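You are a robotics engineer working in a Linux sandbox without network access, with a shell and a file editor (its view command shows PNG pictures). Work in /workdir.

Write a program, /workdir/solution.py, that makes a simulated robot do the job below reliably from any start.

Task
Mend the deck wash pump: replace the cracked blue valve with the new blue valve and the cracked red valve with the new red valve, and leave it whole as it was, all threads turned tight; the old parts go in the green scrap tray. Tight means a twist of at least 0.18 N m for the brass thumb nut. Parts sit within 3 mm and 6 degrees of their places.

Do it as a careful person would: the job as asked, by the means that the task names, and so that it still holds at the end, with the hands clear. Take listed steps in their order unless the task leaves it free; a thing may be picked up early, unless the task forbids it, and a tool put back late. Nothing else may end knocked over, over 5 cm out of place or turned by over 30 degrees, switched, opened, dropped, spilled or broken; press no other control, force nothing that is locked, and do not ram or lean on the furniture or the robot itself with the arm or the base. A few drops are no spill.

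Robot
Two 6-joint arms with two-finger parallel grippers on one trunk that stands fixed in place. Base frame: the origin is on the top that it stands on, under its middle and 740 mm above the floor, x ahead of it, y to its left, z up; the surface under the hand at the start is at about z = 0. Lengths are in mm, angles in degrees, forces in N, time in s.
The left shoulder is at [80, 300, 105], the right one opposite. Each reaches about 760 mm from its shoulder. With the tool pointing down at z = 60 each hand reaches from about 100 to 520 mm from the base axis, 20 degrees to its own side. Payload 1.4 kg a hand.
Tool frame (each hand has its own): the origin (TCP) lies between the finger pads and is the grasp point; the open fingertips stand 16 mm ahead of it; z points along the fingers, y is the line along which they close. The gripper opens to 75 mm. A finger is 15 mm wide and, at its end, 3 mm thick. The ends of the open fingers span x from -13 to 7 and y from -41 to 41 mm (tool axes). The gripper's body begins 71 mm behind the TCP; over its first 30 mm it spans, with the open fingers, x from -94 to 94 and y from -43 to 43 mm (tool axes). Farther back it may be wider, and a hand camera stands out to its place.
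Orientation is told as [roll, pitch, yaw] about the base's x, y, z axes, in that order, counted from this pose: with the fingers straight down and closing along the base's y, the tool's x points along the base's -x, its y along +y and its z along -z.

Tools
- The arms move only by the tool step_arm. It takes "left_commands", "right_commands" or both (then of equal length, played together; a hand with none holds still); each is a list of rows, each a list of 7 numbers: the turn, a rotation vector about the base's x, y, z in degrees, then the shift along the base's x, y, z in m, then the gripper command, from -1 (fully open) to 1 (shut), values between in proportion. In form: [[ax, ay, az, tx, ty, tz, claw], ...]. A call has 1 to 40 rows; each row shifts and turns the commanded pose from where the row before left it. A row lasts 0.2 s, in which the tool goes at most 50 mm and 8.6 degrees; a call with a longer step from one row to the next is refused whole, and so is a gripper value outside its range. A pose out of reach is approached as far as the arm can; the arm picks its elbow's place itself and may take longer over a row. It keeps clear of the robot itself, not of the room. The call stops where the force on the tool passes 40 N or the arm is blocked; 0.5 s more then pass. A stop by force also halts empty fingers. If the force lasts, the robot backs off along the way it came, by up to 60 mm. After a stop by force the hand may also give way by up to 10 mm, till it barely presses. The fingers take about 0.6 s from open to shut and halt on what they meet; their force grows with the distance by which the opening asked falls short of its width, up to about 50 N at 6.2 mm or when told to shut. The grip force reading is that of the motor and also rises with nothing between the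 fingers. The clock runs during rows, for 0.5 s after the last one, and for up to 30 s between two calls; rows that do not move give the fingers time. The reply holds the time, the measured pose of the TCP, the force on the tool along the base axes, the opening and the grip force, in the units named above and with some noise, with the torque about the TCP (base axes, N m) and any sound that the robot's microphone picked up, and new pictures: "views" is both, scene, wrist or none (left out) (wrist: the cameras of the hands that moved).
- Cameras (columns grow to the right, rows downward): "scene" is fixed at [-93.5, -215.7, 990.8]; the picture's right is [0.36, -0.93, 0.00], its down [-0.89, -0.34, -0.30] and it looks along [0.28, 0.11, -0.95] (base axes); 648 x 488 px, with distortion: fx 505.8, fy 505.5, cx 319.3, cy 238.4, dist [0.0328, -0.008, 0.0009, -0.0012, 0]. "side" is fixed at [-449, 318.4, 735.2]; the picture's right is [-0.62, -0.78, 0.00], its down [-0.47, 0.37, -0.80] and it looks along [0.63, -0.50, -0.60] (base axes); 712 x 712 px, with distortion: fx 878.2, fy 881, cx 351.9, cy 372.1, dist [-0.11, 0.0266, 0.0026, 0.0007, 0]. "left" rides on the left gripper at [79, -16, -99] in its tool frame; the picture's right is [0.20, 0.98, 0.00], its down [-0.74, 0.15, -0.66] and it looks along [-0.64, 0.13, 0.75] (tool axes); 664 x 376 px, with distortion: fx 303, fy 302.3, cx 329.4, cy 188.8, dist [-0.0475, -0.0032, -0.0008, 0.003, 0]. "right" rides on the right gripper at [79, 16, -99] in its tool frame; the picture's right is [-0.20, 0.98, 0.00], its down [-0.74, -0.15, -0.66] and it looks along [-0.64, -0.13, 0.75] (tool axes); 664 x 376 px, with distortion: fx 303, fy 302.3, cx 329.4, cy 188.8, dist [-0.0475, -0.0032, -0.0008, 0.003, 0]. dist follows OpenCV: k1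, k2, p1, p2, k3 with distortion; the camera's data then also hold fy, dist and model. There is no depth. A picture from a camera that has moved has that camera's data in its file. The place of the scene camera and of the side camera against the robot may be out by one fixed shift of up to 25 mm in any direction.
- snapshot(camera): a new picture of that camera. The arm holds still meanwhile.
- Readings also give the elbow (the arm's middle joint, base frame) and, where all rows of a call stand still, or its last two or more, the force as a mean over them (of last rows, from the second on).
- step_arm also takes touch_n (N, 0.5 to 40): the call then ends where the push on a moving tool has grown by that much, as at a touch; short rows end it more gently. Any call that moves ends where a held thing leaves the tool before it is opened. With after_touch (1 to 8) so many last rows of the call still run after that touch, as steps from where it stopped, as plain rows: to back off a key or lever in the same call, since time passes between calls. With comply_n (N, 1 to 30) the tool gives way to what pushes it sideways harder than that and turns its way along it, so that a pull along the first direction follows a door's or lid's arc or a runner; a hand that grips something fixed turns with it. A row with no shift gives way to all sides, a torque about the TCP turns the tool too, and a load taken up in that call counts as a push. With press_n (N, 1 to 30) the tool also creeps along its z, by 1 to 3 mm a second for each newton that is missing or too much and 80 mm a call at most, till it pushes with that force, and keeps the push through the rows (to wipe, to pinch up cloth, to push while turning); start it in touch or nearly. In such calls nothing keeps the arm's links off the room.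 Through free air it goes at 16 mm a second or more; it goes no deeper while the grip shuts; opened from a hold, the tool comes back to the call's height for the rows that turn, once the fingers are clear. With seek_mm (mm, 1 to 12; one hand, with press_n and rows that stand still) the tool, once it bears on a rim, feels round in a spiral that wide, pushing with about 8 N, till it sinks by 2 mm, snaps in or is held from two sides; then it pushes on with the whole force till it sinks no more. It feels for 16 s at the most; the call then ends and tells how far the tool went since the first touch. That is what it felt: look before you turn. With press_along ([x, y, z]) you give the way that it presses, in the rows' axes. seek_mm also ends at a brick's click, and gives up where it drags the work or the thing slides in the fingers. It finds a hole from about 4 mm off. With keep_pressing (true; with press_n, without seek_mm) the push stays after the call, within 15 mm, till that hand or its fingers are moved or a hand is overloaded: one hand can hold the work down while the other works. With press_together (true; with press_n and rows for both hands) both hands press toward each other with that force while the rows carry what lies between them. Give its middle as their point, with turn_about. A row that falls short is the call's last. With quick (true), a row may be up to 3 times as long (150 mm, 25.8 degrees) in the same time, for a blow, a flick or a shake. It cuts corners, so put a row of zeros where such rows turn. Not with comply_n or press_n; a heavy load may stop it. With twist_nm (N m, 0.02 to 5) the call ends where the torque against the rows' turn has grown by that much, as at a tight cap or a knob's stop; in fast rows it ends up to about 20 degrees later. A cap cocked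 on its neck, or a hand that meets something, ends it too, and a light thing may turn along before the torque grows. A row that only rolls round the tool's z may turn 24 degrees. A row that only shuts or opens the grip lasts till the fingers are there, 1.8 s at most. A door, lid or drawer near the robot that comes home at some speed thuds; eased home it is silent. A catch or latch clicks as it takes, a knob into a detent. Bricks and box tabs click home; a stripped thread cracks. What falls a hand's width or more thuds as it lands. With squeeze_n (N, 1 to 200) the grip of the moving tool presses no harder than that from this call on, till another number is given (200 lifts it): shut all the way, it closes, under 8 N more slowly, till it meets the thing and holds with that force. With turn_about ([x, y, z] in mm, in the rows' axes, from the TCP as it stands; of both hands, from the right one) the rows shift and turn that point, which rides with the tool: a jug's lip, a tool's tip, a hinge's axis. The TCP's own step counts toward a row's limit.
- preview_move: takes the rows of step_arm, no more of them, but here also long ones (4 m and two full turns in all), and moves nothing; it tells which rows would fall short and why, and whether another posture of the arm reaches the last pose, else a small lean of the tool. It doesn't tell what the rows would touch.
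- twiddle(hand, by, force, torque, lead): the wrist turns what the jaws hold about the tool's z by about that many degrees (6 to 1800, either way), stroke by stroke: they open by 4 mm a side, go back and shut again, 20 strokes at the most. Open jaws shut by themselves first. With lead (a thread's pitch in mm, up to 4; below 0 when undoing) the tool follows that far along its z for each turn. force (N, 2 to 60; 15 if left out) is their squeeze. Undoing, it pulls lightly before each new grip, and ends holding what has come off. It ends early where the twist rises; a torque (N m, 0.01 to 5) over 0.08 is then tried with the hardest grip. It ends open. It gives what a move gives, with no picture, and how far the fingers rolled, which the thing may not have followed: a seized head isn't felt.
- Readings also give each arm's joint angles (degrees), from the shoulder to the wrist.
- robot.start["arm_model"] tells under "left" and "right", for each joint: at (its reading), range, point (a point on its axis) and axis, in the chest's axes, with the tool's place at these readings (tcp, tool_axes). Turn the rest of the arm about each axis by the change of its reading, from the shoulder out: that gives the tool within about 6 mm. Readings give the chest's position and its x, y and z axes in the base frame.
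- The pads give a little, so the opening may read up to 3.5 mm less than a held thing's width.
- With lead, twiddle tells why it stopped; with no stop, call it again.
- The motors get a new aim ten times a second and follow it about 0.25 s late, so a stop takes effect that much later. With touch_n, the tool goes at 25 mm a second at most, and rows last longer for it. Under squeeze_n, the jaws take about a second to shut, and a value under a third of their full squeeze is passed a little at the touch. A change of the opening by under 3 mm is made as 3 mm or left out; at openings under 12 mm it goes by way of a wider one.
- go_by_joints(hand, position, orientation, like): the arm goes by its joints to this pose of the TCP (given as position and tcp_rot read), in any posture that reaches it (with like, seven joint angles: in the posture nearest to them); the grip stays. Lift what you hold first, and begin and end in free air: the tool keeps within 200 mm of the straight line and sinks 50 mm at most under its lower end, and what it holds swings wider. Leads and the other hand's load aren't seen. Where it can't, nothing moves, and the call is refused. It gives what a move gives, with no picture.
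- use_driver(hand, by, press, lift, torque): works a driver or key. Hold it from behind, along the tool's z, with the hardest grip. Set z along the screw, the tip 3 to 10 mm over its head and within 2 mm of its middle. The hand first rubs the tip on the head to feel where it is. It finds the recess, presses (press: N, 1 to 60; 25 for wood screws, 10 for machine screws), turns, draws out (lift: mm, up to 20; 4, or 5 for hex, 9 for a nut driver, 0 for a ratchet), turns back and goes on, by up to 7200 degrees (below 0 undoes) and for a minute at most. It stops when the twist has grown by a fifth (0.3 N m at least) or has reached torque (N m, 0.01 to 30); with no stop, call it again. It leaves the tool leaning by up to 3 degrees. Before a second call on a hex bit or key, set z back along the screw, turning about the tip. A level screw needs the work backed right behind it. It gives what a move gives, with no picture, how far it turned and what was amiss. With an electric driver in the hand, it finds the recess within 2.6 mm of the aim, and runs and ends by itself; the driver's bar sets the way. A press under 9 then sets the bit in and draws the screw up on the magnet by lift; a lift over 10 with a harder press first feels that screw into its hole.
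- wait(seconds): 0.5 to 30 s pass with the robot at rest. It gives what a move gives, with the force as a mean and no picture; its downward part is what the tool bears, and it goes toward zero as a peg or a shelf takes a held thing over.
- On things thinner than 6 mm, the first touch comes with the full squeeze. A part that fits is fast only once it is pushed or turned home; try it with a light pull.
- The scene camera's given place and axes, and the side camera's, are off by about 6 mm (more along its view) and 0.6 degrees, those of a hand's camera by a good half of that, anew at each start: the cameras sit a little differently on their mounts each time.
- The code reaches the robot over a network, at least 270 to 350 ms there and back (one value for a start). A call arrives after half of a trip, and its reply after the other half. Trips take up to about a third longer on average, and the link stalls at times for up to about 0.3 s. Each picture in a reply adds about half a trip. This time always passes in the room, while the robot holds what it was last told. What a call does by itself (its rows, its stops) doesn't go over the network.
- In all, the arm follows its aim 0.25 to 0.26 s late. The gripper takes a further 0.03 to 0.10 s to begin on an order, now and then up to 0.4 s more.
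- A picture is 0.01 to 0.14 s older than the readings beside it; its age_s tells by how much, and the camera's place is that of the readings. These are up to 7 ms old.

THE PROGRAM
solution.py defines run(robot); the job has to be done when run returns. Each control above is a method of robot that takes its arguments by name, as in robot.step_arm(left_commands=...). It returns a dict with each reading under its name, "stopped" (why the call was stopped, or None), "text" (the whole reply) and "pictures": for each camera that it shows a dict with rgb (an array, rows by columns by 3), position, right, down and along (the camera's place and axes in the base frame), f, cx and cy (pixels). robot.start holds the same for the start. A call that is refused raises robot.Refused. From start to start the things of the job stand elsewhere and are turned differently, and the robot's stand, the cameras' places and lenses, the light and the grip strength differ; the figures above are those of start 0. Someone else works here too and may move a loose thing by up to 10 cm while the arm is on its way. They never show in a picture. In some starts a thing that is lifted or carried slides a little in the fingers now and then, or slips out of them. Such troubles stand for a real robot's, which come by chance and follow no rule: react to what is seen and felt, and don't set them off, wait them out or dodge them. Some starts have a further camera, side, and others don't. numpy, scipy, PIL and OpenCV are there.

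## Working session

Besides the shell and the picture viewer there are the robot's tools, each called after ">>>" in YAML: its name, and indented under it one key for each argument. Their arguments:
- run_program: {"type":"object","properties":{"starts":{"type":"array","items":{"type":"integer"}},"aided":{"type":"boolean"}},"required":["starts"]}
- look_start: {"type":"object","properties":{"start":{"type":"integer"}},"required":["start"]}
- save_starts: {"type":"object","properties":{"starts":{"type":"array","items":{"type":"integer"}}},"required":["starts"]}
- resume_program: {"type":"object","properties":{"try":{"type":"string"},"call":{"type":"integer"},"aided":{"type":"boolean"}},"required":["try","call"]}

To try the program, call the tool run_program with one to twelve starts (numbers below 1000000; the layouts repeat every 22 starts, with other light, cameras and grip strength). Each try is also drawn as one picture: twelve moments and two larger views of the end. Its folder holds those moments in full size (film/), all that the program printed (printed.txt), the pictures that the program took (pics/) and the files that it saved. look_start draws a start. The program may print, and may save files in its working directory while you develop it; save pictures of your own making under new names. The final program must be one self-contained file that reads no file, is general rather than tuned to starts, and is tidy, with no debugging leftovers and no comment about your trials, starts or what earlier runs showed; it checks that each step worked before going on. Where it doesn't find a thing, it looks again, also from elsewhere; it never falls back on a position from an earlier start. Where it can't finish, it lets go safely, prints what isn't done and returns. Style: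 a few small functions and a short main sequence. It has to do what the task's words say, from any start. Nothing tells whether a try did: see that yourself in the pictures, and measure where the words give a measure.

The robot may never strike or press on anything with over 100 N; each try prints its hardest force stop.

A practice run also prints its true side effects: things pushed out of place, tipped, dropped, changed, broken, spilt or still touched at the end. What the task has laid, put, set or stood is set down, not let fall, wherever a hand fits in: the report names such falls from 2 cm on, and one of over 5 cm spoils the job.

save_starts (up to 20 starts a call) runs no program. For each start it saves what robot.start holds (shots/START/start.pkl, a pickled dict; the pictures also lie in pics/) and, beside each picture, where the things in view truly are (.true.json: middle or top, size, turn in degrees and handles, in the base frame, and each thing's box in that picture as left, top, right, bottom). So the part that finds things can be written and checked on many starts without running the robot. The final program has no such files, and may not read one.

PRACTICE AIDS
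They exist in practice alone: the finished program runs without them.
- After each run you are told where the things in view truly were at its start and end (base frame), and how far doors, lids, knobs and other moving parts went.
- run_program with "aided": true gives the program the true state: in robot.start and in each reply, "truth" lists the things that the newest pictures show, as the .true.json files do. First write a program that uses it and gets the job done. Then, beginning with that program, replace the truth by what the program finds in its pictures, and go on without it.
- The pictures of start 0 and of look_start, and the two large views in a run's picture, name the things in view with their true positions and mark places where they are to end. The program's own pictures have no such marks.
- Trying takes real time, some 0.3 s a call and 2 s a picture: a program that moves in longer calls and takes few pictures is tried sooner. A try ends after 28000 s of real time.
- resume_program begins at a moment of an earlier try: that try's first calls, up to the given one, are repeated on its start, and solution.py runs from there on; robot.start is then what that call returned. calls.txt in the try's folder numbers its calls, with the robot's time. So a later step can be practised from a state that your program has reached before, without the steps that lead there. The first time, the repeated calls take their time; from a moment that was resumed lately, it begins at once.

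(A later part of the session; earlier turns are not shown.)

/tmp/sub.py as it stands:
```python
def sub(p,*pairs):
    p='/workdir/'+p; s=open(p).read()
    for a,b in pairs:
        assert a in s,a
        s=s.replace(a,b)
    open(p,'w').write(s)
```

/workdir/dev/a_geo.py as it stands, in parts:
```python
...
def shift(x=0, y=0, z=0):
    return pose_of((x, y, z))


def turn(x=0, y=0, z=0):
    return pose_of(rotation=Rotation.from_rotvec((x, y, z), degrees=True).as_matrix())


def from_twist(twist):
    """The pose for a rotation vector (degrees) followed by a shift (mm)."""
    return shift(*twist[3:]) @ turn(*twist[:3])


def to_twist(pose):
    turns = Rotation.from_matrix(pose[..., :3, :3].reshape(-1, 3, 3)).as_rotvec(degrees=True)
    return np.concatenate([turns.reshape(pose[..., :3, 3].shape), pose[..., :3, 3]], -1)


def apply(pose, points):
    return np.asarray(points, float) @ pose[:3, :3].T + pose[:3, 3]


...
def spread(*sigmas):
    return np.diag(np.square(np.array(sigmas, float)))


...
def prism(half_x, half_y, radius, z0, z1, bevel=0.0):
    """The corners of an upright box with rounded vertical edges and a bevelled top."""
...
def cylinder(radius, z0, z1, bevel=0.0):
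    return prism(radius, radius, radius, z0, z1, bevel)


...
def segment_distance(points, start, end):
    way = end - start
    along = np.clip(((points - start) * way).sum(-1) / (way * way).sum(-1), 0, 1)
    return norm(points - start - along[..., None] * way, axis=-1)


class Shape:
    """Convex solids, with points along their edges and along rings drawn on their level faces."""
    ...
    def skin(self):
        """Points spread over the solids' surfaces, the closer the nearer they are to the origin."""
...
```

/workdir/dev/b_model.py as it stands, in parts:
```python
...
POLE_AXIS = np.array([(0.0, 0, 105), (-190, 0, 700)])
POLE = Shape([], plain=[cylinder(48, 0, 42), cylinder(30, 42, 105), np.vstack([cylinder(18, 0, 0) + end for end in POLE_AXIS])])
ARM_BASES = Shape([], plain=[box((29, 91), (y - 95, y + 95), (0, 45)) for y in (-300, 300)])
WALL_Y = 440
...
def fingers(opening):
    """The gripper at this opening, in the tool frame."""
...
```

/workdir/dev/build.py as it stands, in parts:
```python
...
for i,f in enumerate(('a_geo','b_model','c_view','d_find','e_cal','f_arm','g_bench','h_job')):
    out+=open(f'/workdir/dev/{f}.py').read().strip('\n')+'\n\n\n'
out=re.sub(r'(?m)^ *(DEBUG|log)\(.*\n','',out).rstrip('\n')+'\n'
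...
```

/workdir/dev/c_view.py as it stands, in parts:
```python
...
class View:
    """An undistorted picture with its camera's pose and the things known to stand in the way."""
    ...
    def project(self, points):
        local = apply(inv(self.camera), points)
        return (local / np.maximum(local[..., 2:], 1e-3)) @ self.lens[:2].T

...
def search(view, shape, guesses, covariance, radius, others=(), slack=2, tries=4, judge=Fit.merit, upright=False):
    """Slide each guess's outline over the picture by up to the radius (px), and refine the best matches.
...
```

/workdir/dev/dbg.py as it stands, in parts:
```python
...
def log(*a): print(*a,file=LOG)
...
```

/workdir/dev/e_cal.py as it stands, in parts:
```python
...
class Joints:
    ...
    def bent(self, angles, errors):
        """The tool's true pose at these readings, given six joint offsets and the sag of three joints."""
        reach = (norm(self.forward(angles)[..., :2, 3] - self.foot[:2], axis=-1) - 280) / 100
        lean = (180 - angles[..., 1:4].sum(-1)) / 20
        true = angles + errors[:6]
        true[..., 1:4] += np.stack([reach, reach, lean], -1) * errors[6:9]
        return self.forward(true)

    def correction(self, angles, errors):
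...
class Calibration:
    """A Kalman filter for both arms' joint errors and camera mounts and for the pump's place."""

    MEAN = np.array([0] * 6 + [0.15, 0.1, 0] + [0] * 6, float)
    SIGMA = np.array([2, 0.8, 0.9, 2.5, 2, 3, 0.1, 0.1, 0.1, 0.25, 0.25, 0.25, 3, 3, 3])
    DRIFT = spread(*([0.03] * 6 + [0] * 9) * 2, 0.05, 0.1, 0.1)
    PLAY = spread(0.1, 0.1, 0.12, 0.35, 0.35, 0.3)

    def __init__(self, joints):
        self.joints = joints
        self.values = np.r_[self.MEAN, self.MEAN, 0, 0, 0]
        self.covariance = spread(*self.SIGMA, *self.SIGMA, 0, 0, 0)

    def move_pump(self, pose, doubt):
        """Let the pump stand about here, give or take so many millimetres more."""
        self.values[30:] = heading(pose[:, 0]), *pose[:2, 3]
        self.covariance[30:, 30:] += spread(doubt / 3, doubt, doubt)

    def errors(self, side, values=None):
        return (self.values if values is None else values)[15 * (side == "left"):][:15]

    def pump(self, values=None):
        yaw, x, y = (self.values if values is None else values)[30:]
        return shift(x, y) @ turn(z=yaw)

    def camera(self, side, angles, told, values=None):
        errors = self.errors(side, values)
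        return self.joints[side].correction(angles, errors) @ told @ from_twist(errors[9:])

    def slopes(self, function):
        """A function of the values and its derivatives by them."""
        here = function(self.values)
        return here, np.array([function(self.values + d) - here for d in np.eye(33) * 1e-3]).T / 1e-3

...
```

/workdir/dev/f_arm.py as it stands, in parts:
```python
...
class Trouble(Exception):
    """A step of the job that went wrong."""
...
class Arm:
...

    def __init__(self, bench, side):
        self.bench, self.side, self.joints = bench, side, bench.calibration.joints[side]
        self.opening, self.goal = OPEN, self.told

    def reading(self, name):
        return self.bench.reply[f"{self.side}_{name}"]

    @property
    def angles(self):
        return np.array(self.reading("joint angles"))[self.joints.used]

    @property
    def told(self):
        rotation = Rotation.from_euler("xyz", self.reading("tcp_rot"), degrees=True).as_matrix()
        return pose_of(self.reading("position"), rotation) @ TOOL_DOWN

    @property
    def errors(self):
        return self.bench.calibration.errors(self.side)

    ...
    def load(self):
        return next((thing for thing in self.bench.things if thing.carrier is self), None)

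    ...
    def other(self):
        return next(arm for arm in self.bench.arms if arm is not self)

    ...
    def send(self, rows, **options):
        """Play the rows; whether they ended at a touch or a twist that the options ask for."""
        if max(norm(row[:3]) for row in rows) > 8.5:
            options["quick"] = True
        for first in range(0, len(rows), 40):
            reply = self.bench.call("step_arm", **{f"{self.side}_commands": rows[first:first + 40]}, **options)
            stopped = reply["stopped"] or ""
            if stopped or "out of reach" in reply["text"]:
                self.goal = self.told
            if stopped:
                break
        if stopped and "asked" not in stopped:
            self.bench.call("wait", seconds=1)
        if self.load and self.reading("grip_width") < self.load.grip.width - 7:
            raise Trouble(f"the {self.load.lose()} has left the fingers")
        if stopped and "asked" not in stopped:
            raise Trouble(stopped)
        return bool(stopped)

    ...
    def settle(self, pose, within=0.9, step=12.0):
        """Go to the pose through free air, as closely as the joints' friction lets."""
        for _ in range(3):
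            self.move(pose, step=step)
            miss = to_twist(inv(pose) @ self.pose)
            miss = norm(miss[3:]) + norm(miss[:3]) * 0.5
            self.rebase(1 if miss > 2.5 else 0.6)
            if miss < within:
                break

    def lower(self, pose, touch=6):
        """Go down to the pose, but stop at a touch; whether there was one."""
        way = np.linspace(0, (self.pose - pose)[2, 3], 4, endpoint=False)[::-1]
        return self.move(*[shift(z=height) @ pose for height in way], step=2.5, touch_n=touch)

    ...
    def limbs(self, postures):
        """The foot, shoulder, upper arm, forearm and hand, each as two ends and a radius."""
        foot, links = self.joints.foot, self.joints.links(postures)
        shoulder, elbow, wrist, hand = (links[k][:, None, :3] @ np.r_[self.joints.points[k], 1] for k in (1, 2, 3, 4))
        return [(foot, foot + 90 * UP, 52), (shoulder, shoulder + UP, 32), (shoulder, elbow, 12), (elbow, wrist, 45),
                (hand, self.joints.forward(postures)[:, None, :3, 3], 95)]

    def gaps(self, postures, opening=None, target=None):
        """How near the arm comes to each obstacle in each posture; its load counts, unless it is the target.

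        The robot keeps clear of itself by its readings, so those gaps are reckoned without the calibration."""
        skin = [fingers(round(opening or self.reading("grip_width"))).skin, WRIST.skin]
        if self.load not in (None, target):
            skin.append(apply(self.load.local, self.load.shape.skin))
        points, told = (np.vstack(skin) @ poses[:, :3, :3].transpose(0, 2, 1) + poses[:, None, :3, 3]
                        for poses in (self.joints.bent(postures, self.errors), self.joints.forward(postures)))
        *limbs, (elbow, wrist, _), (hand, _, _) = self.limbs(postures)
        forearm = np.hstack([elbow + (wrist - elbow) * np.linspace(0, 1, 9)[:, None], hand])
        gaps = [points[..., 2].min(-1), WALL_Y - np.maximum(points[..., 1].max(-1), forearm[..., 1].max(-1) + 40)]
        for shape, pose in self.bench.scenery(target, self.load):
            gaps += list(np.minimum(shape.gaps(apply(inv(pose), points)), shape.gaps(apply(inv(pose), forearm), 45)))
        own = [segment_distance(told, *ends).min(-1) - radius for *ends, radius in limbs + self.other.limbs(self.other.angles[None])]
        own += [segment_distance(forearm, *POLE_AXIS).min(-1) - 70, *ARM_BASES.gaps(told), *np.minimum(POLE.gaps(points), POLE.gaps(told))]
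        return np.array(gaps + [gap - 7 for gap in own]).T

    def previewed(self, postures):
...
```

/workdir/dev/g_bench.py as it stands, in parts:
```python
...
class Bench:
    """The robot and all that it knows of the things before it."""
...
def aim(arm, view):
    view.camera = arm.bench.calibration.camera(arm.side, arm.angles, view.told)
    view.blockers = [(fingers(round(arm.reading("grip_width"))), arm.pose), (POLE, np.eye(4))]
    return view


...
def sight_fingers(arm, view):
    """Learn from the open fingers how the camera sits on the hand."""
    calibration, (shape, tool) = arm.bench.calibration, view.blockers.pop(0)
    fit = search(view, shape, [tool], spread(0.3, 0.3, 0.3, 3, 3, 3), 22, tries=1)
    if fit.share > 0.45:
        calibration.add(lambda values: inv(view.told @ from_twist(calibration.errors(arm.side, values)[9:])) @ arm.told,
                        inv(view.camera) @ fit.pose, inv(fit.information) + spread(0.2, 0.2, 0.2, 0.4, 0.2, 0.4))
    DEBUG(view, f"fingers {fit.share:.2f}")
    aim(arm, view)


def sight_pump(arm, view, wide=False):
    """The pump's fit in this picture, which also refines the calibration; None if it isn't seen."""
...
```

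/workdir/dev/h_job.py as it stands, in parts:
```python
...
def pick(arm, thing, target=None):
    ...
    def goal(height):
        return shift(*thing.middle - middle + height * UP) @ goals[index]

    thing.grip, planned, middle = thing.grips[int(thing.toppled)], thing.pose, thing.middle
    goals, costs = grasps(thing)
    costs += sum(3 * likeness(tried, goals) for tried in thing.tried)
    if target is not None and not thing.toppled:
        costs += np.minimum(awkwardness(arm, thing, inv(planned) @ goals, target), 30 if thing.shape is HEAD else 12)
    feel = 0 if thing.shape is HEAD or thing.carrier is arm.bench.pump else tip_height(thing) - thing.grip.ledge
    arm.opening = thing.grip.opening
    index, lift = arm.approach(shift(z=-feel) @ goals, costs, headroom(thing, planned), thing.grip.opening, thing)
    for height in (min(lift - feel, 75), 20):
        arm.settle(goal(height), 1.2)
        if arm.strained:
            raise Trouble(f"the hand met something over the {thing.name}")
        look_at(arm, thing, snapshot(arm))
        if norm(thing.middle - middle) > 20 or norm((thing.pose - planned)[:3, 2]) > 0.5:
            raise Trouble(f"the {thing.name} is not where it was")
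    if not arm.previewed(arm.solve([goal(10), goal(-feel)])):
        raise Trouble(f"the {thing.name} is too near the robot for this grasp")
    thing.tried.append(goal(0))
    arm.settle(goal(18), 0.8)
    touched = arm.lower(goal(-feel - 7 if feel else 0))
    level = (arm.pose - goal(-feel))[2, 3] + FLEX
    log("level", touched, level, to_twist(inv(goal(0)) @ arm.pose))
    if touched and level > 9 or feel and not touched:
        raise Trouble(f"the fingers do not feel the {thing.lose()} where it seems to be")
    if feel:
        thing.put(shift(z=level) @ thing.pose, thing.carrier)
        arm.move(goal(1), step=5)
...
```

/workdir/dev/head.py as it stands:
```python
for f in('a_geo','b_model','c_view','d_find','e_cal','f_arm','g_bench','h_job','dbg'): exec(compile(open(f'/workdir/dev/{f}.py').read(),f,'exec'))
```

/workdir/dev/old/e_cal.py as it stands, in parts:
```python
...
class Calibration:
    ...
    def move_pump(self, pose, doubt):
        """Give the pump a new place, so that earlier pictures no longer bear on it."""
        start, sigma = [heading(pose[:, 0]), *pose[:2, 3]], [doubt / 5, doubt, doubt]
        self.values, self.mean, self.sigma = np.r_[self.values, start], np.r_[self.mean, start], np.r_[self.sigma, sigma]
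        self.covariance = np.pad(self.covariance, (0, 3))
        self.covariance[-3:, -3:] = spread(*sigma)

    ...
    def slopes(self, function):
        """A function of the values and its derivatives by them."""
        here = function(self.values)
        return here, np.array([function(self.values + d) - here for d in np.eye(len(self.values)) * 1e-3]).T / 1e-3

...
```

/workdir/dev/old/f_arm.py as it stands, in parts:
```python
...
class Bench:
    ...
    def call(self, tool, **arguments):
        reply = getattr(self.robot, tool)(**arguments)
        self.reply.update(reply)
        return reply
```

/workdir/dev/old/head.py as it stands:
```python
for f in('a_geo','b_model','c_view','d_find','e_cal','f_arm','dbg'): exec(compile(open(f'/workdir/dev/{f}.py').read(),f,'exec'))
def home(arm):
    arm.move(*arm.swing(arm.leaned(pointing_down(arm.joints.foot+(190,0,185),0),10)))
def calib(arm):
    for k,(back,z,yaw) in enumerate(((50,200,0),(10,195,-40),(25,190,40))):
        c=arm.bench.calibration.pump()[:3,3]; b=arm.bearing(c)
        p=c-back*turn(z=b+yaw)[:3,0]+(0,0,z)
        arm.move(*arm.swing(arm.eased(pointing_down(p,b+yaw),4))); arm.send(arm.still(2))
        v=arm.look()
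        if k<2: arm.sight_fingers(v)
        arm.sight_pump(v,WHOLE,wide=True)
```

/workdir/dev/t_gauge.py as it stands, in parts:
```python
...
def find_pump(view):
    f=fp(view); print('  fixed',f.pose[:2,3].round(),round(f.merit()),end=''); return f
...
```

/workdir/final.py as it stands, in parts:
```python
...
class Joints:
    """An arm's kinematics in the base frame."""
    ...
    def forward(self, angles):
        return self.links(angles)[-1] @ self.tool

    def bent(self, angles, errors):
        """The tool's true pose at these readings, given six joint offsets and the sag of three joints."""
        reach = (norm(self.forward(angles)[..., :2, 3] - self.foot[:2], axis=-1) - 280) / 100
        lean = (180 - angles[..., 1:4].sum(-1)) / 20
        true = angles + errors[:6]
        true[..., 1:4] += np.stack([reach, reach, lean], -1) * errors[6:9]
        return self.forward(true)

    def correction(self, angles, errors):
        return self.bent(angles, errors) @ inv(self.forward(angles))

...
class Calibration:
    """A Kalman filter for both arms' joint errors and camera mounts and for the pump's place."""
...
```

```bash
cd /workdir; cat > dev/t_gauge2.py <<'E'
import os,sys,glob; os.makedirs('/tmp/off',exist_ok=True); os.chdir('/tmp/off'); exec(open('/workdir/dev/head.py').read())
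for f in sorted(glob.glob('/workdir/cases/g_*.pkl')):
    S,E,M=pickle.load(open(f,'rb')); print(f[-14:])
    side='right'; J=Joints(M[side],np.array([0,0,105.])); s=[x for x in S if x['side']==side]
    print('   model-told',np.abs([to_twist(inv(J.forward(x['angles']))@x['tool']) for x in s]).max(0))
    for name,sig in(('A',[1e-3]*5),('shift',[1e-3,1e-3,30,30,30]),('tilt',[3,3,1e-3,1e-3,1e-3])):
        def res(p):
            base=shift(*J.foot)@shift(*p[11:14])@turn(p[9],p[10])@shift(*-J.foot); out=[]
            for x in s:
                cam=base@J.correction(x['angles'],p)@x['told']@from_twist(E[side][9:]+p[14:])
                if x['kind']=='pump': out+=list(to_twist(inv(x['truth'])@cam@x['seen'])/(.3,.3,.3,1,1,1))
                else:
                    r=apply(inv(cam),x['truth']); out+=list((r[:2]/r[2]-x['seen'][:2]/x['seen'][2])*r[2])
            return np.r_[out,(p[:9]-Calibration.MEAN[:9])/Calibration.SIGMA[:9]/2,p[9:14]/sig,p[14:]/(.1,.1,.1,.5,.5,.5)]
        r=least_squares(res,np.r_[E[side][:9],np.zeros(11)],loss='soft_l1'); print('  ',name,round(r.cost),r.x[:14].round(1))
    print('   cal',E[side][:9].round(1))
E
python dev/t_gauge2.py
```

```text
22_start11.pkl
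   model-told [0.14 0.12 0.09 0.59 0.26 0.37]
   A 25 [ 1.2 -0.4  1.1 -1.8  1.3  3.3  0.   0.1 -0.  -0.  -0.  -0.  -0.  -0. ]
   shift 16 [ 0.8  0.2  0.5 -2.2  1.4  2.9 -0.1  0.   0.4 -0.  -0.  -4.9 -2.4  0.4]
   tilt 10 [ 1.   0.4  1.  -1.9  1.1  3.2  0.2  0.2 -0.   0.1 -1.4 -0.  -0.  -0. ]
   cal [ 0.8  0.3  0.3 -1.7  1.9  0.9  0.1  0.1  0. ]
22_start13.pkl
   model-told [0.08 0.1  0.09 0.35 0.26 0.33]
   A 18 [-0.2  0.5  0.7 -0.  -0.6 -3.   0.1  0.1 -0.  -0.  -0.   0.   0.   0. ]
   shift 10 [ 0.8  0.5  0.8 -0.1 -0.6 -2.2  0.1  0.2  0.2 -0.  -0.   4.6 -0.8  1.3]
   tilt 14 [-1.  -0.6  1.1  0.  -1.5 -3.8  0.1  0.1 -0.1 -1.1 -0.7  0.   0.   0. ]
   cal [-0.9  0.3  0.8  0.2 -0.3 -3.4  0.1  0.1 -0. ]
22_start17.pkl
   model-told [0.09 0.1  0.1  0.28 0.33 0.25]
   A 66 [-1.   1.1  0.1  0.7  1.7 -4.3  0.1 -0.1 -0.4 -0.  -0.   0.   0.   0. ]
   shift 15 [ 0.6  0.1 -0.2  2.   1.8 -3.2  0.1 -0.1  0.1 -0.  -0.   8.6  4.5 -4.9]
   tilt 52 [-2.2  0.   0.6  0.7  0.3 -5.4  0.1  0.  -0.3 -1.2 -1.6  0.   0.   0. ]
   cal [ 1.   0.6  0.5  0.9  2.6 -2.9  0.1  0.1 -0. ]
22_start19.pkl
   model-told [0.09 0.1  0.1  0.55 0.32 0.51]
   A 175 [-2.5 -0.8  1.7  3.6  1.8 -0.9  0.1 -1.7  0.1 -0.   0.   0.   0.  -0. ]
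   shift 15 [ 0.6 -0.3  0.3  4.9  0.8  2.3  0.1 -0.   0.  -0.  -0.  21.6 -4.4 -4.9]
   tilt 175 [-2.1 -2.3  2.   3.7  2.  -0.5  0.1 -1.7  0.1 -0.9  0.6  0.   0.  -0. ]
   cal [-0.4 -0.4  1.5  3.7  1.3  0.9  0.2  0.1  0. ]
22_start21.pkl
   model-told [0.07 0.09 0.06 0.5  0.3  0.28]
   A 47 [ 0.1  0.8  0.2  0.7  1.   2.1  0.1  0.   0.7 -0.  -0.   0.  -0.  -0. ]
   shift 14 [ 0.6  0.5 -0.   1.4  0.4  2.6  0.1 -0.   0.1 -0.  -0.   7.5 -0.5 -2.7]
   tilt 42 [-0.8 -0.7  0.4  1.   0.2  1.2  0.1  0.1  0.5 -1.4 -0.3  0.  -0.  -0. ]
   cal [-1.7  0.6  0.5  0.9  1.   1.5  0.1  0.1 -0. ]
022_start8.pkl
   model-told [0.09 0.14 0.12 0.63 0.27 0.38]
   A 20 [ 0.5 -0.6  0.8 -1.1 -0.   1.7  0.1  0.   0.1 -0.  -0.  -0.  -0.  -0. ]
   shift 9 [ 0.5  0.1 -0.5 -0.5  0.3  1.6  0.   0.   0.1 -0.  -0.  -2.9 -2.7 -4. ]
   tilt 7 [-0.6  1.   0.6 -1.1 -1.1  0.7  0.2  0.1  0.1  0.4 -1.8 -0.  -0.  -0. ]
   cal [ 0.2  0.4 -0.  -1.   0.5  1.2  0.1  0.1 -0. ]
```

```bash
cd /workdir; ls shots/19/pics shots/8/pics; cat > dev/t_plate.py <<'E'
import os,sys,glob,json; os.makedirs('/tmp/off',exist_ok=True); os.chdir('/tmp/off'); exec(open('/workdir/dev/head.py').read())
ims=[]
for s in sys.argv[1:]:
  st=pickle.load(open(f'/workdir/shots/{s}/start.pkl','rb')); T=json.load(open(glob.glob(f'/workdir/shots/{s}/pics/*scene.true.json')[0]))['things']
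  t=[t for t in T if t['name']=='black pump head'][0]; P=shift(*t['centre'][:2])@turn(z=t['yaw'])
  for cam in('scene','side'):
    v=View(st['pictures'][cam]); f=find_pump(v); d=(f.pose-P)[:3,3]; v.camera=shift(*-d)@v.camera; print(s,cam,d.round())
    k=3; im=cv2.resize((255*(v.rgb/255.)**.7).astype(np.uint8),None,fx=k,fy=k,interpolation=cv2.INTER_CUBIC)
    pts=np.vstack([prism(36,100,3,0,0)+(60,-300,0),cylinder(48,0,42),cylinder(30,64,64)+(60,-300,0)])
    for u in v.project(pts): cv2.circle(im,tuple(((u+.5)*k).round().astype(int)),2,(0,255,0),-1)
    c=(v.project(np.array([[40,-180,30.]]))[0]*k).astype(int); im=cv2.copyMakeBorder(im,600,600,600,600,0)[c[1]+600-330:c[1]+600+330,c[0]+600-500:c[0]+600+500]; ims.append(cv2.resize(im,(700,462),interpolation=cv2.INTER_AREA))
cv2.imwrite('/workdir/view/m.png',np.vstack([np.hstack(ims[i:i+2]) for i in range(0,len(ims),2)])[...,::-1])
E
python dev/t_plate.py 19 8
```

```text
shots/19/pics:
000_left.json
000_left.png
000_left.true.json
000_right.json
000_right.png
000_right.true.json
000_scene.json
000_scene.png
000_scene.true.json
000_side.json
000_side.png
000_side.true.json

shots/8/pics:
000_left.json
000_left.png
000_left.true.json
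000_right.json
000_right.png
000_right.true.json
000_scene.json
000_scene.png
000_scene.true.json
000_side.json
000_side.png
000_side.true.json
19 scene [-23.   2.  -1.]
19 side [-17. -16.  -1.]
8 scene [12. -4.  0.]
8 side [ -2. -15.  -1.]
```

View /workdir/view/m.png

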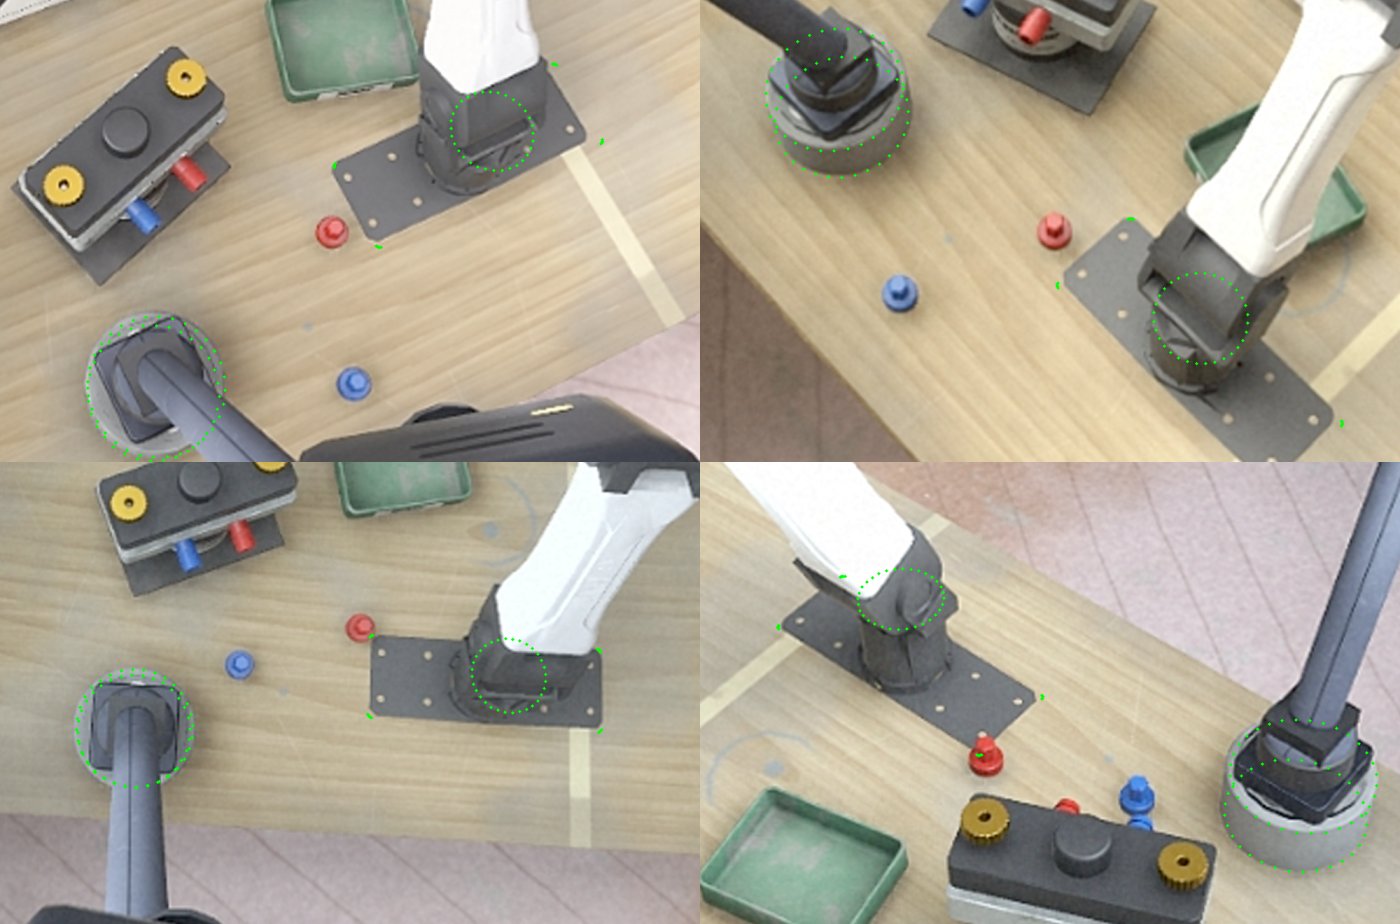

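```bash
cd /workdir; cat > dev/t_gauge3.py <<'E'
import os,sys,glob; os.makedirs('/tmp/off',exist_ok=True); os.chdir('/tmp/off'); exec(open('/workdir/dev/head.py').read())
A=[]
for f in sorted(glob.glob('/workdir/cases/g_*.pkl')):
  S,E,M=pickle.load(open(f,'rb'))
  for side in('right','left'):
    J=Joints(M[side],np.array([0,0,105.])); s=[x for x in S if x['side']==side]
    def res(p):
            out=[]
            for x in s:
                cam=shift(*p[9:12])@J.correction(x['angles'],p)@x['told']@from_twist(E[side][9:]+p[12:])
                if x['kind']=='pump': out+=list(to_twist(inv(x['truth'])@cam@x['seen'])/(.3,.3,.3,1,1,1))
                else:
                    r=apply(inv(cam),x['truth']); out+=list((r[:2]/r[2]-x['seen'][:2]/x['seen'][2])*r[2])
            return np.r_[out,(p[:9]-Calibration.MEAN[:9])/Calibration.SIGMA[:9]/np.r_[[2]*6,1,1,1],p[9:12]/30,p[12:]/(.1,.1,.1,.5,.5,.5)]
    r=least_squares(res,np.r_[E[side][:9],np.zeros(9)],loss='soft_l1'); p=r.x
    e=lambda q:(J.bent(q.copy(),p)-J.forward(q))[:3,3]+p[9:12]
    print(f[-11:-4],side[0],round(r.cost),p[:6].round(1),p[9:12].round(1),'at start',e(J.at).round(1),'at pump',e(s[0]['angles']).round(1))
E
python dev/t_gauge3.py
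```

```text
start11 r 18 [ 0.7  0.2  0.4 -1.9  1.3  2.8] [-4.5 -2.1 -0.5] at start [ 2.2  0.7 -4.8] at pump [-3.1  4.9 -2.5]
start11 l 2 [ 0.5  0.4 -0.1  0.4  1.7  2.9] [-0.1  1.4 -2.1] at start [-1.1  0.9 -4.5] at pump [-0.5  1.8 -4. ]
start13 r 10 [ 0.7  0.5  0.6  0.1 -0.6 -2.2] [ 4.7 -0.8  0.6] at start [ 1.9  2.5 -3.4] at pump [ 1.1 -0.8 -3.7]
start13 l 1 [ 0.9  0.4 -0.1 -2.5  0.2  1.6] [-7.8  3.2  0. ] at start [ 3.  -3.3 -4.1] at pump [-10.8  -9.1  -1.8]
start17 r 16 [ 0.5  0.1 -0.2  2.1  1.8 -3.2] [ 8.7  4.5 -5.3] at start [ 0.6 -0.  -3.5] at pump [11.2 -5.3 -4.2]
start17 l 1 [ 0.9  0.7  0.2 -0.3  1.8 -3.4] [-0.7 -1.4  0.7] at start [-0.1  1.  -4.5] at pump [ 2.7 -2.5 -3.3]
start19 r 16 [ 0.6 -0.4  0.3  4.9  0.7  2.3] [21.7 -4.4 -5.1] at start [-0.1 -1.5 -0.3] at pump [ 12.9 -25.2  -4.7]
start19 l 2 [ 1.3  0.   0.4  3.   1.8 -0.9] [14.3 -2.3 -3.6] at start [-0.1 -3.6 -3.3] at pump [10.8 11.2 -5.6]
start21 r 15 [0.6 0.4 0.  1.5 0.3 2.5] [ 7.7 -0.4 -2.7] at start [ 1.7  3.9 -4.3] at pump [ 2.4 -4.3 -4.3]
start21 l 2 [ 0.1  0.5 -0.3 -2.4  0.7  2.1] [-15.5   1.   -1.4] at start [-4.3  1.1 -5.4] at pump [-11.7 -10.2  -2. ]
_start8 r 9 [ 0.5 -0.  -0.4 -0.5  0.2  1.6] [-2.7 -2.9 -4.3] at start [ 1.   0.7 -3.4] at pump [-3.8  1.2 -2.3]
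_start8 l 0 [-0.4  0.1  0.1  0.3  0.6  0.7] [-6.6 -4.  -2.8] at start [-8.2 -1.1 -3. ] at pump [-3.9 -1.4 -4.5]
```

```bash
cd /workdir; rm -rf dev/old5; mkdir dev/old5; cp dev/[a-h]_*.py dev/old5/; cat dev/sub.py; grep -n "\[9:\]\|\[30:\|15 \*\|33)" dev/[a-h]_*.py dev/dbg.py; python - <<'E'
import sys; sys.path.insert(0,'dev')
from sub import sub
sub('dev/e_cal.py',
('''        """The tool's true pose at these readings, given six joint offsets and the sag of three joints."""''',
 '''        """The tool's true pose at these readings, given six joint offsets, three joints' sag and the miss in the first posture."""'''),
('''        return self.forward(true)
''','''        return shift(*errors[9:12] + (self.tool - self.forward(self.at + errors[:6]))[:3, 3]) @ self.forward(true)
'''),
('''    MEAN = np.array([0] * 6 + [0.15, 0.1, 0] + [0] * 6, float)
    SIGMA = np.array([2, 0.8, 0.9, 2.5, 2, 3, 0.1, 0.1, 0.1, 0.25, 0.25, 0.25, 3, 3, 3])
    DRIFT = spread(*([0.03] * 6 + [0] * 9) * 2, 0.05, 0.1, 0.1)''',
'''    MEAN = np.array([0.4, 0.2, 0.1, 0, 0, 0, 0.12, 0.08, 0, 0, 0, -3.5] + [0] * 6)
    SIGMA = np.array([0.7, 0.5, 0.5, 2.5, 2, 3, 0.1, 0.1, 0.1, 2.5, 2.5, 1.5, 0.25, 0.25, 0.25, 3, 3, 3])
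    DRIFT = spread(*([0.03] * 6 + [0] * 12) * 2, 0.05, 0.1, 0.1)'''),
('self.values[30:] =','self.values[-3:] ='),('self.covariance[30:, 30:]','self.covariance[-3:, -3:]'),
('[15 * (side == "left"):][:15]','[18 * (side == "left"):][:18]'),('values)[30:]','values)[-3:]'),('errors[9:])','errors[12:])'),('np.eye(33)','np.eye(len(self.values))'))
sub('dev/g_bench.py',('values)[9:]','values)[12:]'))
E
cat > dev/t_gauge4.py <<'E'
"""Re-runs the filter on stored sightings, and prints the errors against the truth"""
import os,sys,glob; os.makedirs('/tmp/off',exist_ok=True); os.chdir('/tmp/off'); exec(open('/workdir/dev/head.py').read())
DEBUG=lambda *a,**k:None
for run in sys.argv[1:]:
    S=pickle.load(open(f'/workdir/cases/g_{run}.pkl','rb'))[0]
    f=open(f'/workdir/runs/{run}/log.pkl','rb'); L=[]
    for _ in range(S[-1]['n']+1): L.append(pickle.load(f))
    B=Bench(type('R',(),{'start':L[0][2]})); B.calibration.move_pump(shift(12,-9)@S[0]['truth'],18); seen={'left':0,'right':0}
    for c in range(1,len(L)):
        B.reply.update(L[c][2])
        for x in S:
            if x['n']==c and x['kind']=='pump':
                arm=getattr(B,x['side']); v=aim(arm,View(L[c][2]['pictures'][arm.side])); sight_fingers(arm,v); sight_pump(arm,v,wide=seen[arm.side]<2); seen[arm.side]+=1
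    o=[]
    for x in S:
        if x['kind']=='valve':
            cam=B.calibration.camera(x['side'],x['angles'],x['told']); p=apply(cam,x['seen']); e=cam[:3,3]; p=e+(p-e)*(13-e[2])/(p-e)[2]; o.append((p-x['truth'])[:2].round())
    print(run,'pump',(B.pump.pose-S[0]['truth'])[:2,3].round(1),B.right.errors[:12].round(1),'\n    valves',*o,flush=True)
E
(python dev/t_gauge4.py 022_start19 022_start17 022_start11 & python dev/t_gauge4.py 022_start8 022_start21 022_start13; wait) 2>&1 | tail -20
```

```text
def sub(p,*pairs):
    p='/workdir/'+p; s=open(p).read()
    for a,b in pairs:
        assert a in s,a
        s=s.replace(a,b)
    open(p,'w').write(s)
dev/c_view.py:42:        return (np.abs(self.hues[..., 0] - warm) < 0.14) & (np.abs(self.hues[..., 1] - 1.15 * yellow) < 0.7 * yellow)
dev/e_cal.py:74:        self.values[30:] = heading(pose[:, 0]), *pose[:2, 3]
dev/e_cal.py:75:        self.covariance[30:, 30:] += spread(doubt / 3, doubt, doubt)
dev/e_cal.py:78:        return (self.values if values is None else values)[15 * (side == "left"):][:15]
dev/e_cal.py:81:        yaw, x, y = (self.values if values is None else values)[30:]
dev/e_cal.py:86:        return self.joints[side].correction(angles, errors) @ told @ from_twist(errors[9:])
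dev/e_cal.py:91:        return here, np.array([function(self.values + d) - here for d in np.eye(33) * 1e-3]).T / 1e-3
dev/g_bench.py:139:        calibration.add(lambda values: inv(view.told @ from_twist(calibration.errors(arm.side, values)[9:])) @ arm.told,
dev/g_bench.py:233:            if 0.15 * size < area < 3 * size and on_it and view.sees(place[None], others, 3)[0]:
022_start8 pump [3.4 2.2] [-0.   0.3  0.2 -1.3  0.4  1.5  0.1  0.1 -0.   0.6  0.1 -3.1] 
    valves [3. 5.] [2. 5.] [1. 5.] [-1.  6.] [-1.  8.] [-1. -0.] [2. 1.] [2. 2.] [2. 2.] [-2. -0.]
022_start19 pump [3.8 3.9] [ 0.6  0.5  0.2  4.5  1.5  1.1  0.1  0.   0.   0.3 -1.4 -1. ] 
    valves [3. 8.] [5. 9.] [ 1. 10.] [-3.  7.] [-4.  7.] [-4.  6.] [-1. -0.] [1. 9.] [-0.  8.] [-1.  7.] [-2.  0.]
022_start21 pump [ 4.1 -0.6] [ 0.3  0.5  0.3  1.   1.   1.7  0.1  0.1 -0.   0.1 -0.3 -4. ] 
    valves [ 5. -5.] [4. 2.] [4. 4.] [-0.  4.] [-2.  4.] [-3.  4.] [-3. -1.] [ 0. -3.] [ 0. -3.] [ 1. -3.] [-0. -2.]
022_start17 pump [ 3.1 -1.6] [ 0.9 -0.   0.2  1.9  2.4 -4.1  0.1  0.  -0.  -0.3 -0.2 -2.6] 
    valves [ 4. -8.] [ 3. -6.] [0. 1.] [-1.  1.] [-3.  0.] [-4. -2.] [2. 3.] [-0.  2.] [-1.  2.] [-3.  0.]
022_start13 pump [ 2.5 -2.3] [ 0.4  0.3  0.2  0.7 -0.4 -3.4  0.1  0.1 -0.  -0.3  0.5 -3.5] 
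    valves [ 3. -7.] [ 2. -7.] [ 3. -2.] [ 3. -1.] [ 2. -0.] [-1. -1.] [0. 3.] [-0.  3.]
022_start11 pump [ 4.2 -0.3] [ 0.4  0.1  0.  -1.3  2.   1.3  0.1  0.   0.  -0.2 -0.8 -3.2] 
    valves [ 5. -5.] [5. 2.] [7. 5.] [6. 7.] [ 8. 10.] [-4. -1.] [-1. -1.] [-1. -0.] [-1.  0.] [ 1. -0.]
```

```bash
cd /workdir; cat dev/t_prev7.py dev/t_prev4.py | cut -c1-260; ls runs | tr '\n' ' '; cat dev/x_prev.py | cut -c1-250
```

```text
import os,sys,re; os.makedirs('/tmp/off',exist_ok=True); os.chdir('/tmp/off'); exec(open('/workdir/dev/head.py').read())
d=pickle.load(open('/workdir/runs/022_start11/state2.pkl','rb')); cal=d['cal'][0]; print(cal[:9],cal[15:24],cal[30:]); foot=np.array([60,-300,0.])
J={s:Joints(d['model'][s],np.array([0,0,105.])) for s in('left','right')}; D={'left':[],'right':[]}
for s,side,X,G,q,g,n,tx in pickle.load(open('/workdir/runs/021_start11/prev.dat','rb')):
    m=re.search(r'\(row (\d+): ([^;]*)',tx)
    if not m or 'body' in m[2] and (side=='left' and min(g[-3:])>8 or side=='right' and min(g[-14:-12])>8 and min(g[-3:])>5) and int(m[1])>=n-1: D[side].append((q,bool(m)))
sk=fingers(20).skin; sk=sk[sk[:,2]>-72]
H={'box':Shape([],plain=[box((-36,36),(-100,100),(0,45))]),'box20':Shape([],plain=[box((-36,36),(-100,100),(0,20))]),'plate':Shape([],plain=[box((-36,36),(-100,100),(0,2)),cylinder(35,0,67)]),'hull':Shape([],plain=[np.vstack([box((-36,36),(-100,100),(0,2)),cyl
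for side in D:
  Q=np.array([q for q,b in D[side]]); bad=np.array([b for q,b in D[side]]); print(side,len(Q),bad.sum())
  def score(g):
    o=np.argsort(g); c=np.cumsum(np.where(bad[o],1,-1)); i=c.argmax(); return int(bad.sum()-c[i]),round(float(g[o][i]))
  for nm,e in [('told',np.zeros(9))]+[(f'cal{j:+}',cal[15*(side=='left'):][:9]+np.eye(9)[0]*j) for j in(-3,-1.5,0,1.5,3)]:
    T=J[side].bent(Q,e); P=sk@T[:,:3,:3].transpose(0,2,1)+T[:,None,:3,3]-foot
    print('  ',nm,{k:score(np.min(h.gaps(P),0)) for k,h in H.items()})
import os,sys,re; os.makedirs('/tmp/off',exist_ok=True); os.chdir('/tmp/off'); exec(open('/workdir/dev/head.py').read())
out=pickle.load(open('/workdir/cases/prev3.dat','rb')); T0_,Q0,bad0,pole,tx,m=pickle.load(open('/workdir/cases/prev.dat','rb')); J=Joints(m['right'],np.array([0,0,105.]))
T,Q,bad,W,R=[],[],[],[],[]
for o in out:
    if o['h']!='right': continue
    r=o['row']
    if r is None: ks=[(len(o['P'])-1,0),(len(o['P'])-2,0)]
    elif 'body' in o['why']: ks=[(r,1)]+[(r-1,0)]*(r>0)
    for k,b in ks:
        if k>=0: T.append(o['P'][k]); Q.append(o['Q'][k]); bad.append(b); W.append(o['w']); R.append(o['run'][-2:])
n1=len(T)
body=np.array(["body" in t and "(row 1:" not in t for t in tx]); ok=~bad0|body
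T=np.vstack([T,T0_[ok]]); Q=np.vstack([Q,Q0[ok]]); bad=np.r_[bad,bad0[ok]]>0; W=np.r_[W,[30]*ok.sum()]; R=np.array(R+['s']*ok.sum()); print(n1,len(T),Counter(W.round(-1)))
L=J.links(Q); sh,el=(L[1][:,None,:3]@np.r_[J.points[k],1] for k in (1,2)); F={}
def part(n,w):
    s=fingers(int(w)).skin
    return {'fing':s[s[:,2]>-47],'body':s[s[:,2]<=-47],'wrist':WRIST.skin[WRIST.skin[:,0]<50],'cam':WRIST.skin[WRIST.skin[:,0]>50]}[n]
H={f'hull{z}':Shape([],plain=[np.vstack([box((-36,36),(-100,100),(0,2)),cylinder(35,z,z)])+J.foot]) for z in (20,45,67)}
H['plate']=Shape([],plain=[box((-36,36),(-100,100),(0,2))+J.foot]); H['box20']=Shape([],plain=[box((-36,36),(-100,100),(0,20))+J.foot]); H['box45']=Shape([],plain=[box((-36,36),(-100,100),(0,45))+J.foot])
w4,w5=(L[k-1][:,None,:3]@np.r_[J.points[k],1] for k in (3,4))
for n in('fing','body','wrist','cam'):
    G={}
    for i in range(len(T)):
        P=apply(T[i],part(n,round(W[i],-1)))[None]
        g={'foot':segment_distance(P,J.foot,J.foot+90*UP).min(),'sh':norm(P-sh[i],axis=-1).min(),'upper':segment_distance(P,sh[i],el[i]).min(),'fore':segment_distance(P,el[i],w4[i]).min(),'z':P[...,2].min()}
        for k,x in enumerate(POLE.gaps(P)): g[f'pole{k}']=x[0]
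        for k,h in H.items(): g[k]=h.gaps(P)[0][0]
        for k,x in g.items(): G.setdefault(n+'-'+k,[]).append(x)
    F.update({k:np.array(v) for k,v in G.items()})
for n,P in (('w4',w4),('w5',w5),('fore',el+(w4-el)*np.linspace(0,1,12)[:,None]),('upper',sh+(el-sh)*np.linspace(0,1,12)[:,None])):
    F[n+'-pole']=np.minimum(segment_distance(P,np.zeros(3),105*UP),segment_distance(P,105*UP,np.array([-190,0,700.]))).min(-1)
    F[n+'-sh']=norm(P-sh,axis=-1).min(-1)
for j in range(6): F[f'q{j+1}']=Q[:,j]; F[f'-q{j+1}']=-Q[:,j]
pickle.dump((T,Q,bad,W,R,F),open('/tmp/F.dat','wb'))
left=np.ones(len(T),bool)
for it in range(10):
    _,n,t=max(((bad[left&(f<t)].sum()-3*(~bad[left&(f<t)]).sum(),n,t) for n,f in F.items() for t in range(-180,180)))
    sel=left&(F[n]<t); print('  ',n,t,'catches',bad[sel].sum(),'of',sel.sum(),dict(Counter(map(str,R[sel&bad])))); left&=~sel
print('   left bad',bad[left].sum(),'of',left.sum(),dict(Counter(map(str,R[left&bad]))))
003_start0 004_start0 004_start1 004_start4 005_start1 005_start4 006_start1 007_start1 008_start1 009_start1 010_start0 010_start1 010_start16 010_start3 011_start0 011_start1 011_start16 012_start0 012_start1 012_start16 013_start0 013_start2 014_start0 014_start2 015_start0 015_start2 015_start6 016_start0 017_start1 017_start10 017_start3 017_start5 017_start7 017_start9 018_start0 018_start1 018_start3 018_start9 019_start0 019_start1 020_start11 020_start13 020_start15 020_start17 020_start18 020_start21 020_start5 020_start8 021_start11 022_start11 022_start13 022_start15 022_start17 022_start19 022_start21 022_start8 def x_run(robot):
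    b=Bench(robot); arm=b.right; b.calibration.values[:]=0; b.calibration.values[30:]=0,2000,0
    arm.opening=30; arm.send(arm.rows(np.linspace(arm.angles,arm.TUCKED+np.eye(6)[0]*60,8)[1:],35)+arm.still(4))
    rng=np.random.default_rng(int(robot.start['right_position'][0]*10)); out=[]; t0=time.time()
    while len(out)<500:
        P=[]
        for _ in range(200):
            c,r=((0,0),rng.uniform(62,130)) if rng.random()<.5 else ((60,-300),rng.uniform(70,190)); a=rng.uniform(0,6.29); p=np.array(c)+r*np.array([np.cos(a),np.sin(a)])
            if p[0]<-120 or p[1]>40 or p[1]<-380: continue
            P.append(pointing_down((*p,23),rng.uniform(0,360))@turn(y=-rng.uniform(-36,48))@turn(x=rng.uniform(-30,30))@shift(z=-8))
        q=arm.solve(P); q2=arm.solve([shift(z=40)@p for p in P]); ok=(arm.joints.slack(q)>2)&(arm.joints.slack(q2)>2); q,q2=q[ok],q2[ok]
        g=arm.gaps(q); ok=(g[:,0]>5)&(g[:,-6:].min(1)>-12)&(g[:,-6:].min(1)<32)
        for a,a2,gg in zip(q[ok],q2[ok],g[ok]):
            goal=arm.goal; rows=arm.rows(np.vstack([np.r_[a[0],arm.TUCKED[1:5],a[5]],a2,a]),999,999); arm.goal=goal
            try: t=robot.preview_move(right_commands=rows)['text']
            except robot.Refused as e: continue
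            out.append((a,gg[-6:],t))
    pickle.dump((robot.start['arm_model'],out),open('prev.pkl','wb')); print(len(out),sum('fall short' in o[2] for o in out),time.time()-t0)
```

```bash
cd /workdir; cat > dev/t_prev8.py <<'E'
import os,sys,re; os.makedirs('/tmp/off',exist_ok=True); os.chdir('/tmp/off'); exec(open('/workdir/dev/head.py').read())
d=pickle.load(open('/workdir/runs/022_start11/state2.pkl','rb')); foot=np.array([60,-300,0.])
J={s:Joints(d['model'][s],np.array([0,0,105.])) for s in('left','right')}; D={'left':[],'right':[]}
for s,side,X,G,q,g,n,tx in pickle.load(open('/workdir/runs/021_start11/prev.dat','rb')):
    m=re.search(r'\(row (\d+): ([^;]*)',tx)
    if not m or 'body' in m[2] and (side=='left' and min(g[-3:])>8 or side=='right' and min(g[-14:-12])>8 and min(g[-3:])>5) and int(m[1])>=n-1: D[side].append((q,bool(m)))
E={'right':np.array([0.7,0.2,0.4,-1.9,1.3,2.8,0,0,0,0,0,0]),'left':np.array([.5,.4,-.1,.4,1.7,2.9,0,0,0,0,0,0])}
for side in D:
  Q=np.array([q for q,b in D[side]]); bad=np.array([b for q,b in D[side]]); print(side,len(Q),bad.sum())
  def score(g):
    o=np.argsort(g); c=np.cumsum(np.where(bad[o],1,-1)); i=c.argmax(); return int(bad.sum()-c[i]),round(float(g[o][i]))
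  for nm,e in [('told',np.zeros(12)),('true',E[side])]:
   for pn,sk in(('all',fingers(20).skin),('f48',fingers(20).skin[fingers(20).skin[:,2]>-47])):
    T=J[side].bent(Q,e); P=sk@T[:,:3,:3].transpose(0,2,1)+T[:,None,:3,3]-foot
    print('  ',nm,pn,{h:score(np.min(Shape([],plain=[box((-36,36),(-100,100),(0,h))]).gaps(P),0)) for h in(10,20,35,45,55,66,80)})
E
python dev/t_prev8.py
```

```text
left 185 88
   told all {10: (55, 11), 20: (50, 10), 35: (39, 8), 45: (35, 7), 55: (32, 6), 66: (31, 6), 80: (34, 4)}
   told f48 {10: (55, 11), 20: (50, 10), 35: (39, 8), 45: (35, 7), 55: (34, 6), 66: (33, 6), 80: (32, 6)}
   true all {10: (57, 13), 20: (53, 12), 35: (44, 7), 45: (39, 6), 55: (34, 6), 66: (31, 5), 80: (32, 2)}
   true f48 {10: (57, 13), 20: (53, 12), 35: (44, 7), 45: (39, 6), 55: (34, 6), 66: (30, 5), 80: (30, 5)}
right 129 69
   told all {10: (43, 13), 20: (42, 13), 35: (44, 13), 45: (37, 9), 55: (32, 7), 66: (28, 7), 80: (25, 4)}
   told f48 {10: (43, 13), 20: (42, 13), 35: (44, 13), 45: (38, 7), 55: (35, 7), 66: (33, 7), 80: (33, 7)}
   true all {10: (60, 19), 20: (60, 19), 35: (60, 16), 45: (53, 8), 55: (45, 8), 66: (42, 6), 80: (37, 5)}
   true f48 {10: (60, 19), 20: (60, 19), 35: (60, 16), 45: (53, 8), 55: (48, 8), 66: (44, 8), 80: (43, 8)}
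```

```bash
cd /workdir; python - <<'E'
import sys; sys.path.insert(0,'dev')
from sub import sub
sub('dev/b_model.py') if False else None
import re
for f in('a_geo','b_model'):
    s=open(f'dev/{f}.py').read()
    if 'ARM_BASES =' in s: sub(f'dev/{f}.py',('box((29, 91), (y - 95, y + 95), (0, 45))','box((24, 96), (y - 100, y + 100), (0, 66))'))
sub('dev/f_arm.py',
('''        if stopped and "asked" not in stopped:
            self.bench.call("wait", seconds=1)
''','''        mishap = stopped and ("asked" not in stopped or "body" in stopped)
        if mishap:
            self.bench.call("wait", seconds=1)
'''),
('''        if stopped and "asked" not in stopped:
            raise Trouble(stopped)''','''        if mishap:
            raise Trouble(stopped)'''),
('''            if miss < within:
                break
''','''            if miss < within:
                return
            if norm(self.reading("ft_force")) > 12:
                break
        if miss > 7:
            raise Trouble(f"the {self.side} hand is held up on its way")
'''),
('''    @property
    def strained(self):
        return norm(self.reading("ft_force")) > 10

''',''),
('''        The robot keeps clear of itself by its readings, so those gaps are reckoned without the calibration."""
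''','''        The robot keeps clear of itself by its readings, so those gaps are also reckoned without the calibration."""
        if len(postures) > 200:
            return np.vstack([self.gaps(part, opening, target) for part in np.array_split(postures, len(postures) // 150 + 1)])
'''),
('''        own = [segment_distance(told, *ends).min(-1) - radius for *ends, radius in limbs + self.other.limbs(self.other.angles[None])]
        own += [segment_distance(forearm, *POLE_AXIS).min(-1) - 70, *ARM_BASES.gaps(told), *np.minimum(POLE.gaps(points), POLE.gaps(told))]
        return np.array(gaps + [gap - 7 for gap in own]).T
''','''        gaps += [segment_distance(told, *ends).min(-1) - radius for *ends, radius in limbs + self.other.limbs(self.other.angles[None])]
        gaps += [segment_distance(forearm, *POLE_AXIS).min(-1) - 75, *np.minimum(STAND.gaps(points, 1), np.add(STAND.gaps(told), 2))]
        return np.array(gaps).T
'''),
('''[(foot, foot + 90 * UP, 52), (shoulder, shoulder + UP, 32), (shoulder, elbow, 12), (elbow, wrist, 45),
                (hand, self.joints.forward(postures)[:, None, :3, 3], 95)]''','''[(foot, foot + 90 * UP, 52), (shoulder, shoulder + UP, 38), (shoulder, elbow, 19), (elbow, wrist, 52),
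                (hand, self.joints.forward(postures)[:, None, :3, 3], 102)]'''))
sub('dev/h_job.py',('''        if arm.strained:
            raise Trouble(f"the hand met something over the {thing.name}")
''',''),('''    thing.tried.append(goal(0))
''',''),('''    for height in (min(lift - feel, 75), 20):''','''    thing.tried.append(goals[index])
    for height in (min(lift - feel, 75), 20):'''))
E
grep -n "POLE\b\|ARM_BASES" dev/[a-h]_*.py | cut -c1-220
```

```text
dev/b_model.py:31:POLE = Shape([], plain=[cylinder(48, 0, 42), cylinder(30, 42, 105), np.vstack([cylinder(18, 0, 0) + end for end in POLE_AXIS])])
dev/b_model.py:32:ARM_BASES = Shape([], plain=[box((24, 96), (y - 100, y + 100), (0, 66)) for y in (-300, 300)])
dev/g_bench.py:126:    view.blockers = [(fingers(round(arm.reading("grip_width"))), arm.pose), (POLE, np.eye(4))]
dev/g_bench.py:272:    mount, (hand, _), scenery = inv(arm.pose) @ view.camera, view.blockers[0], arm.bench.scenery(arm.load) + [(POLE, np.eye(4))]
```

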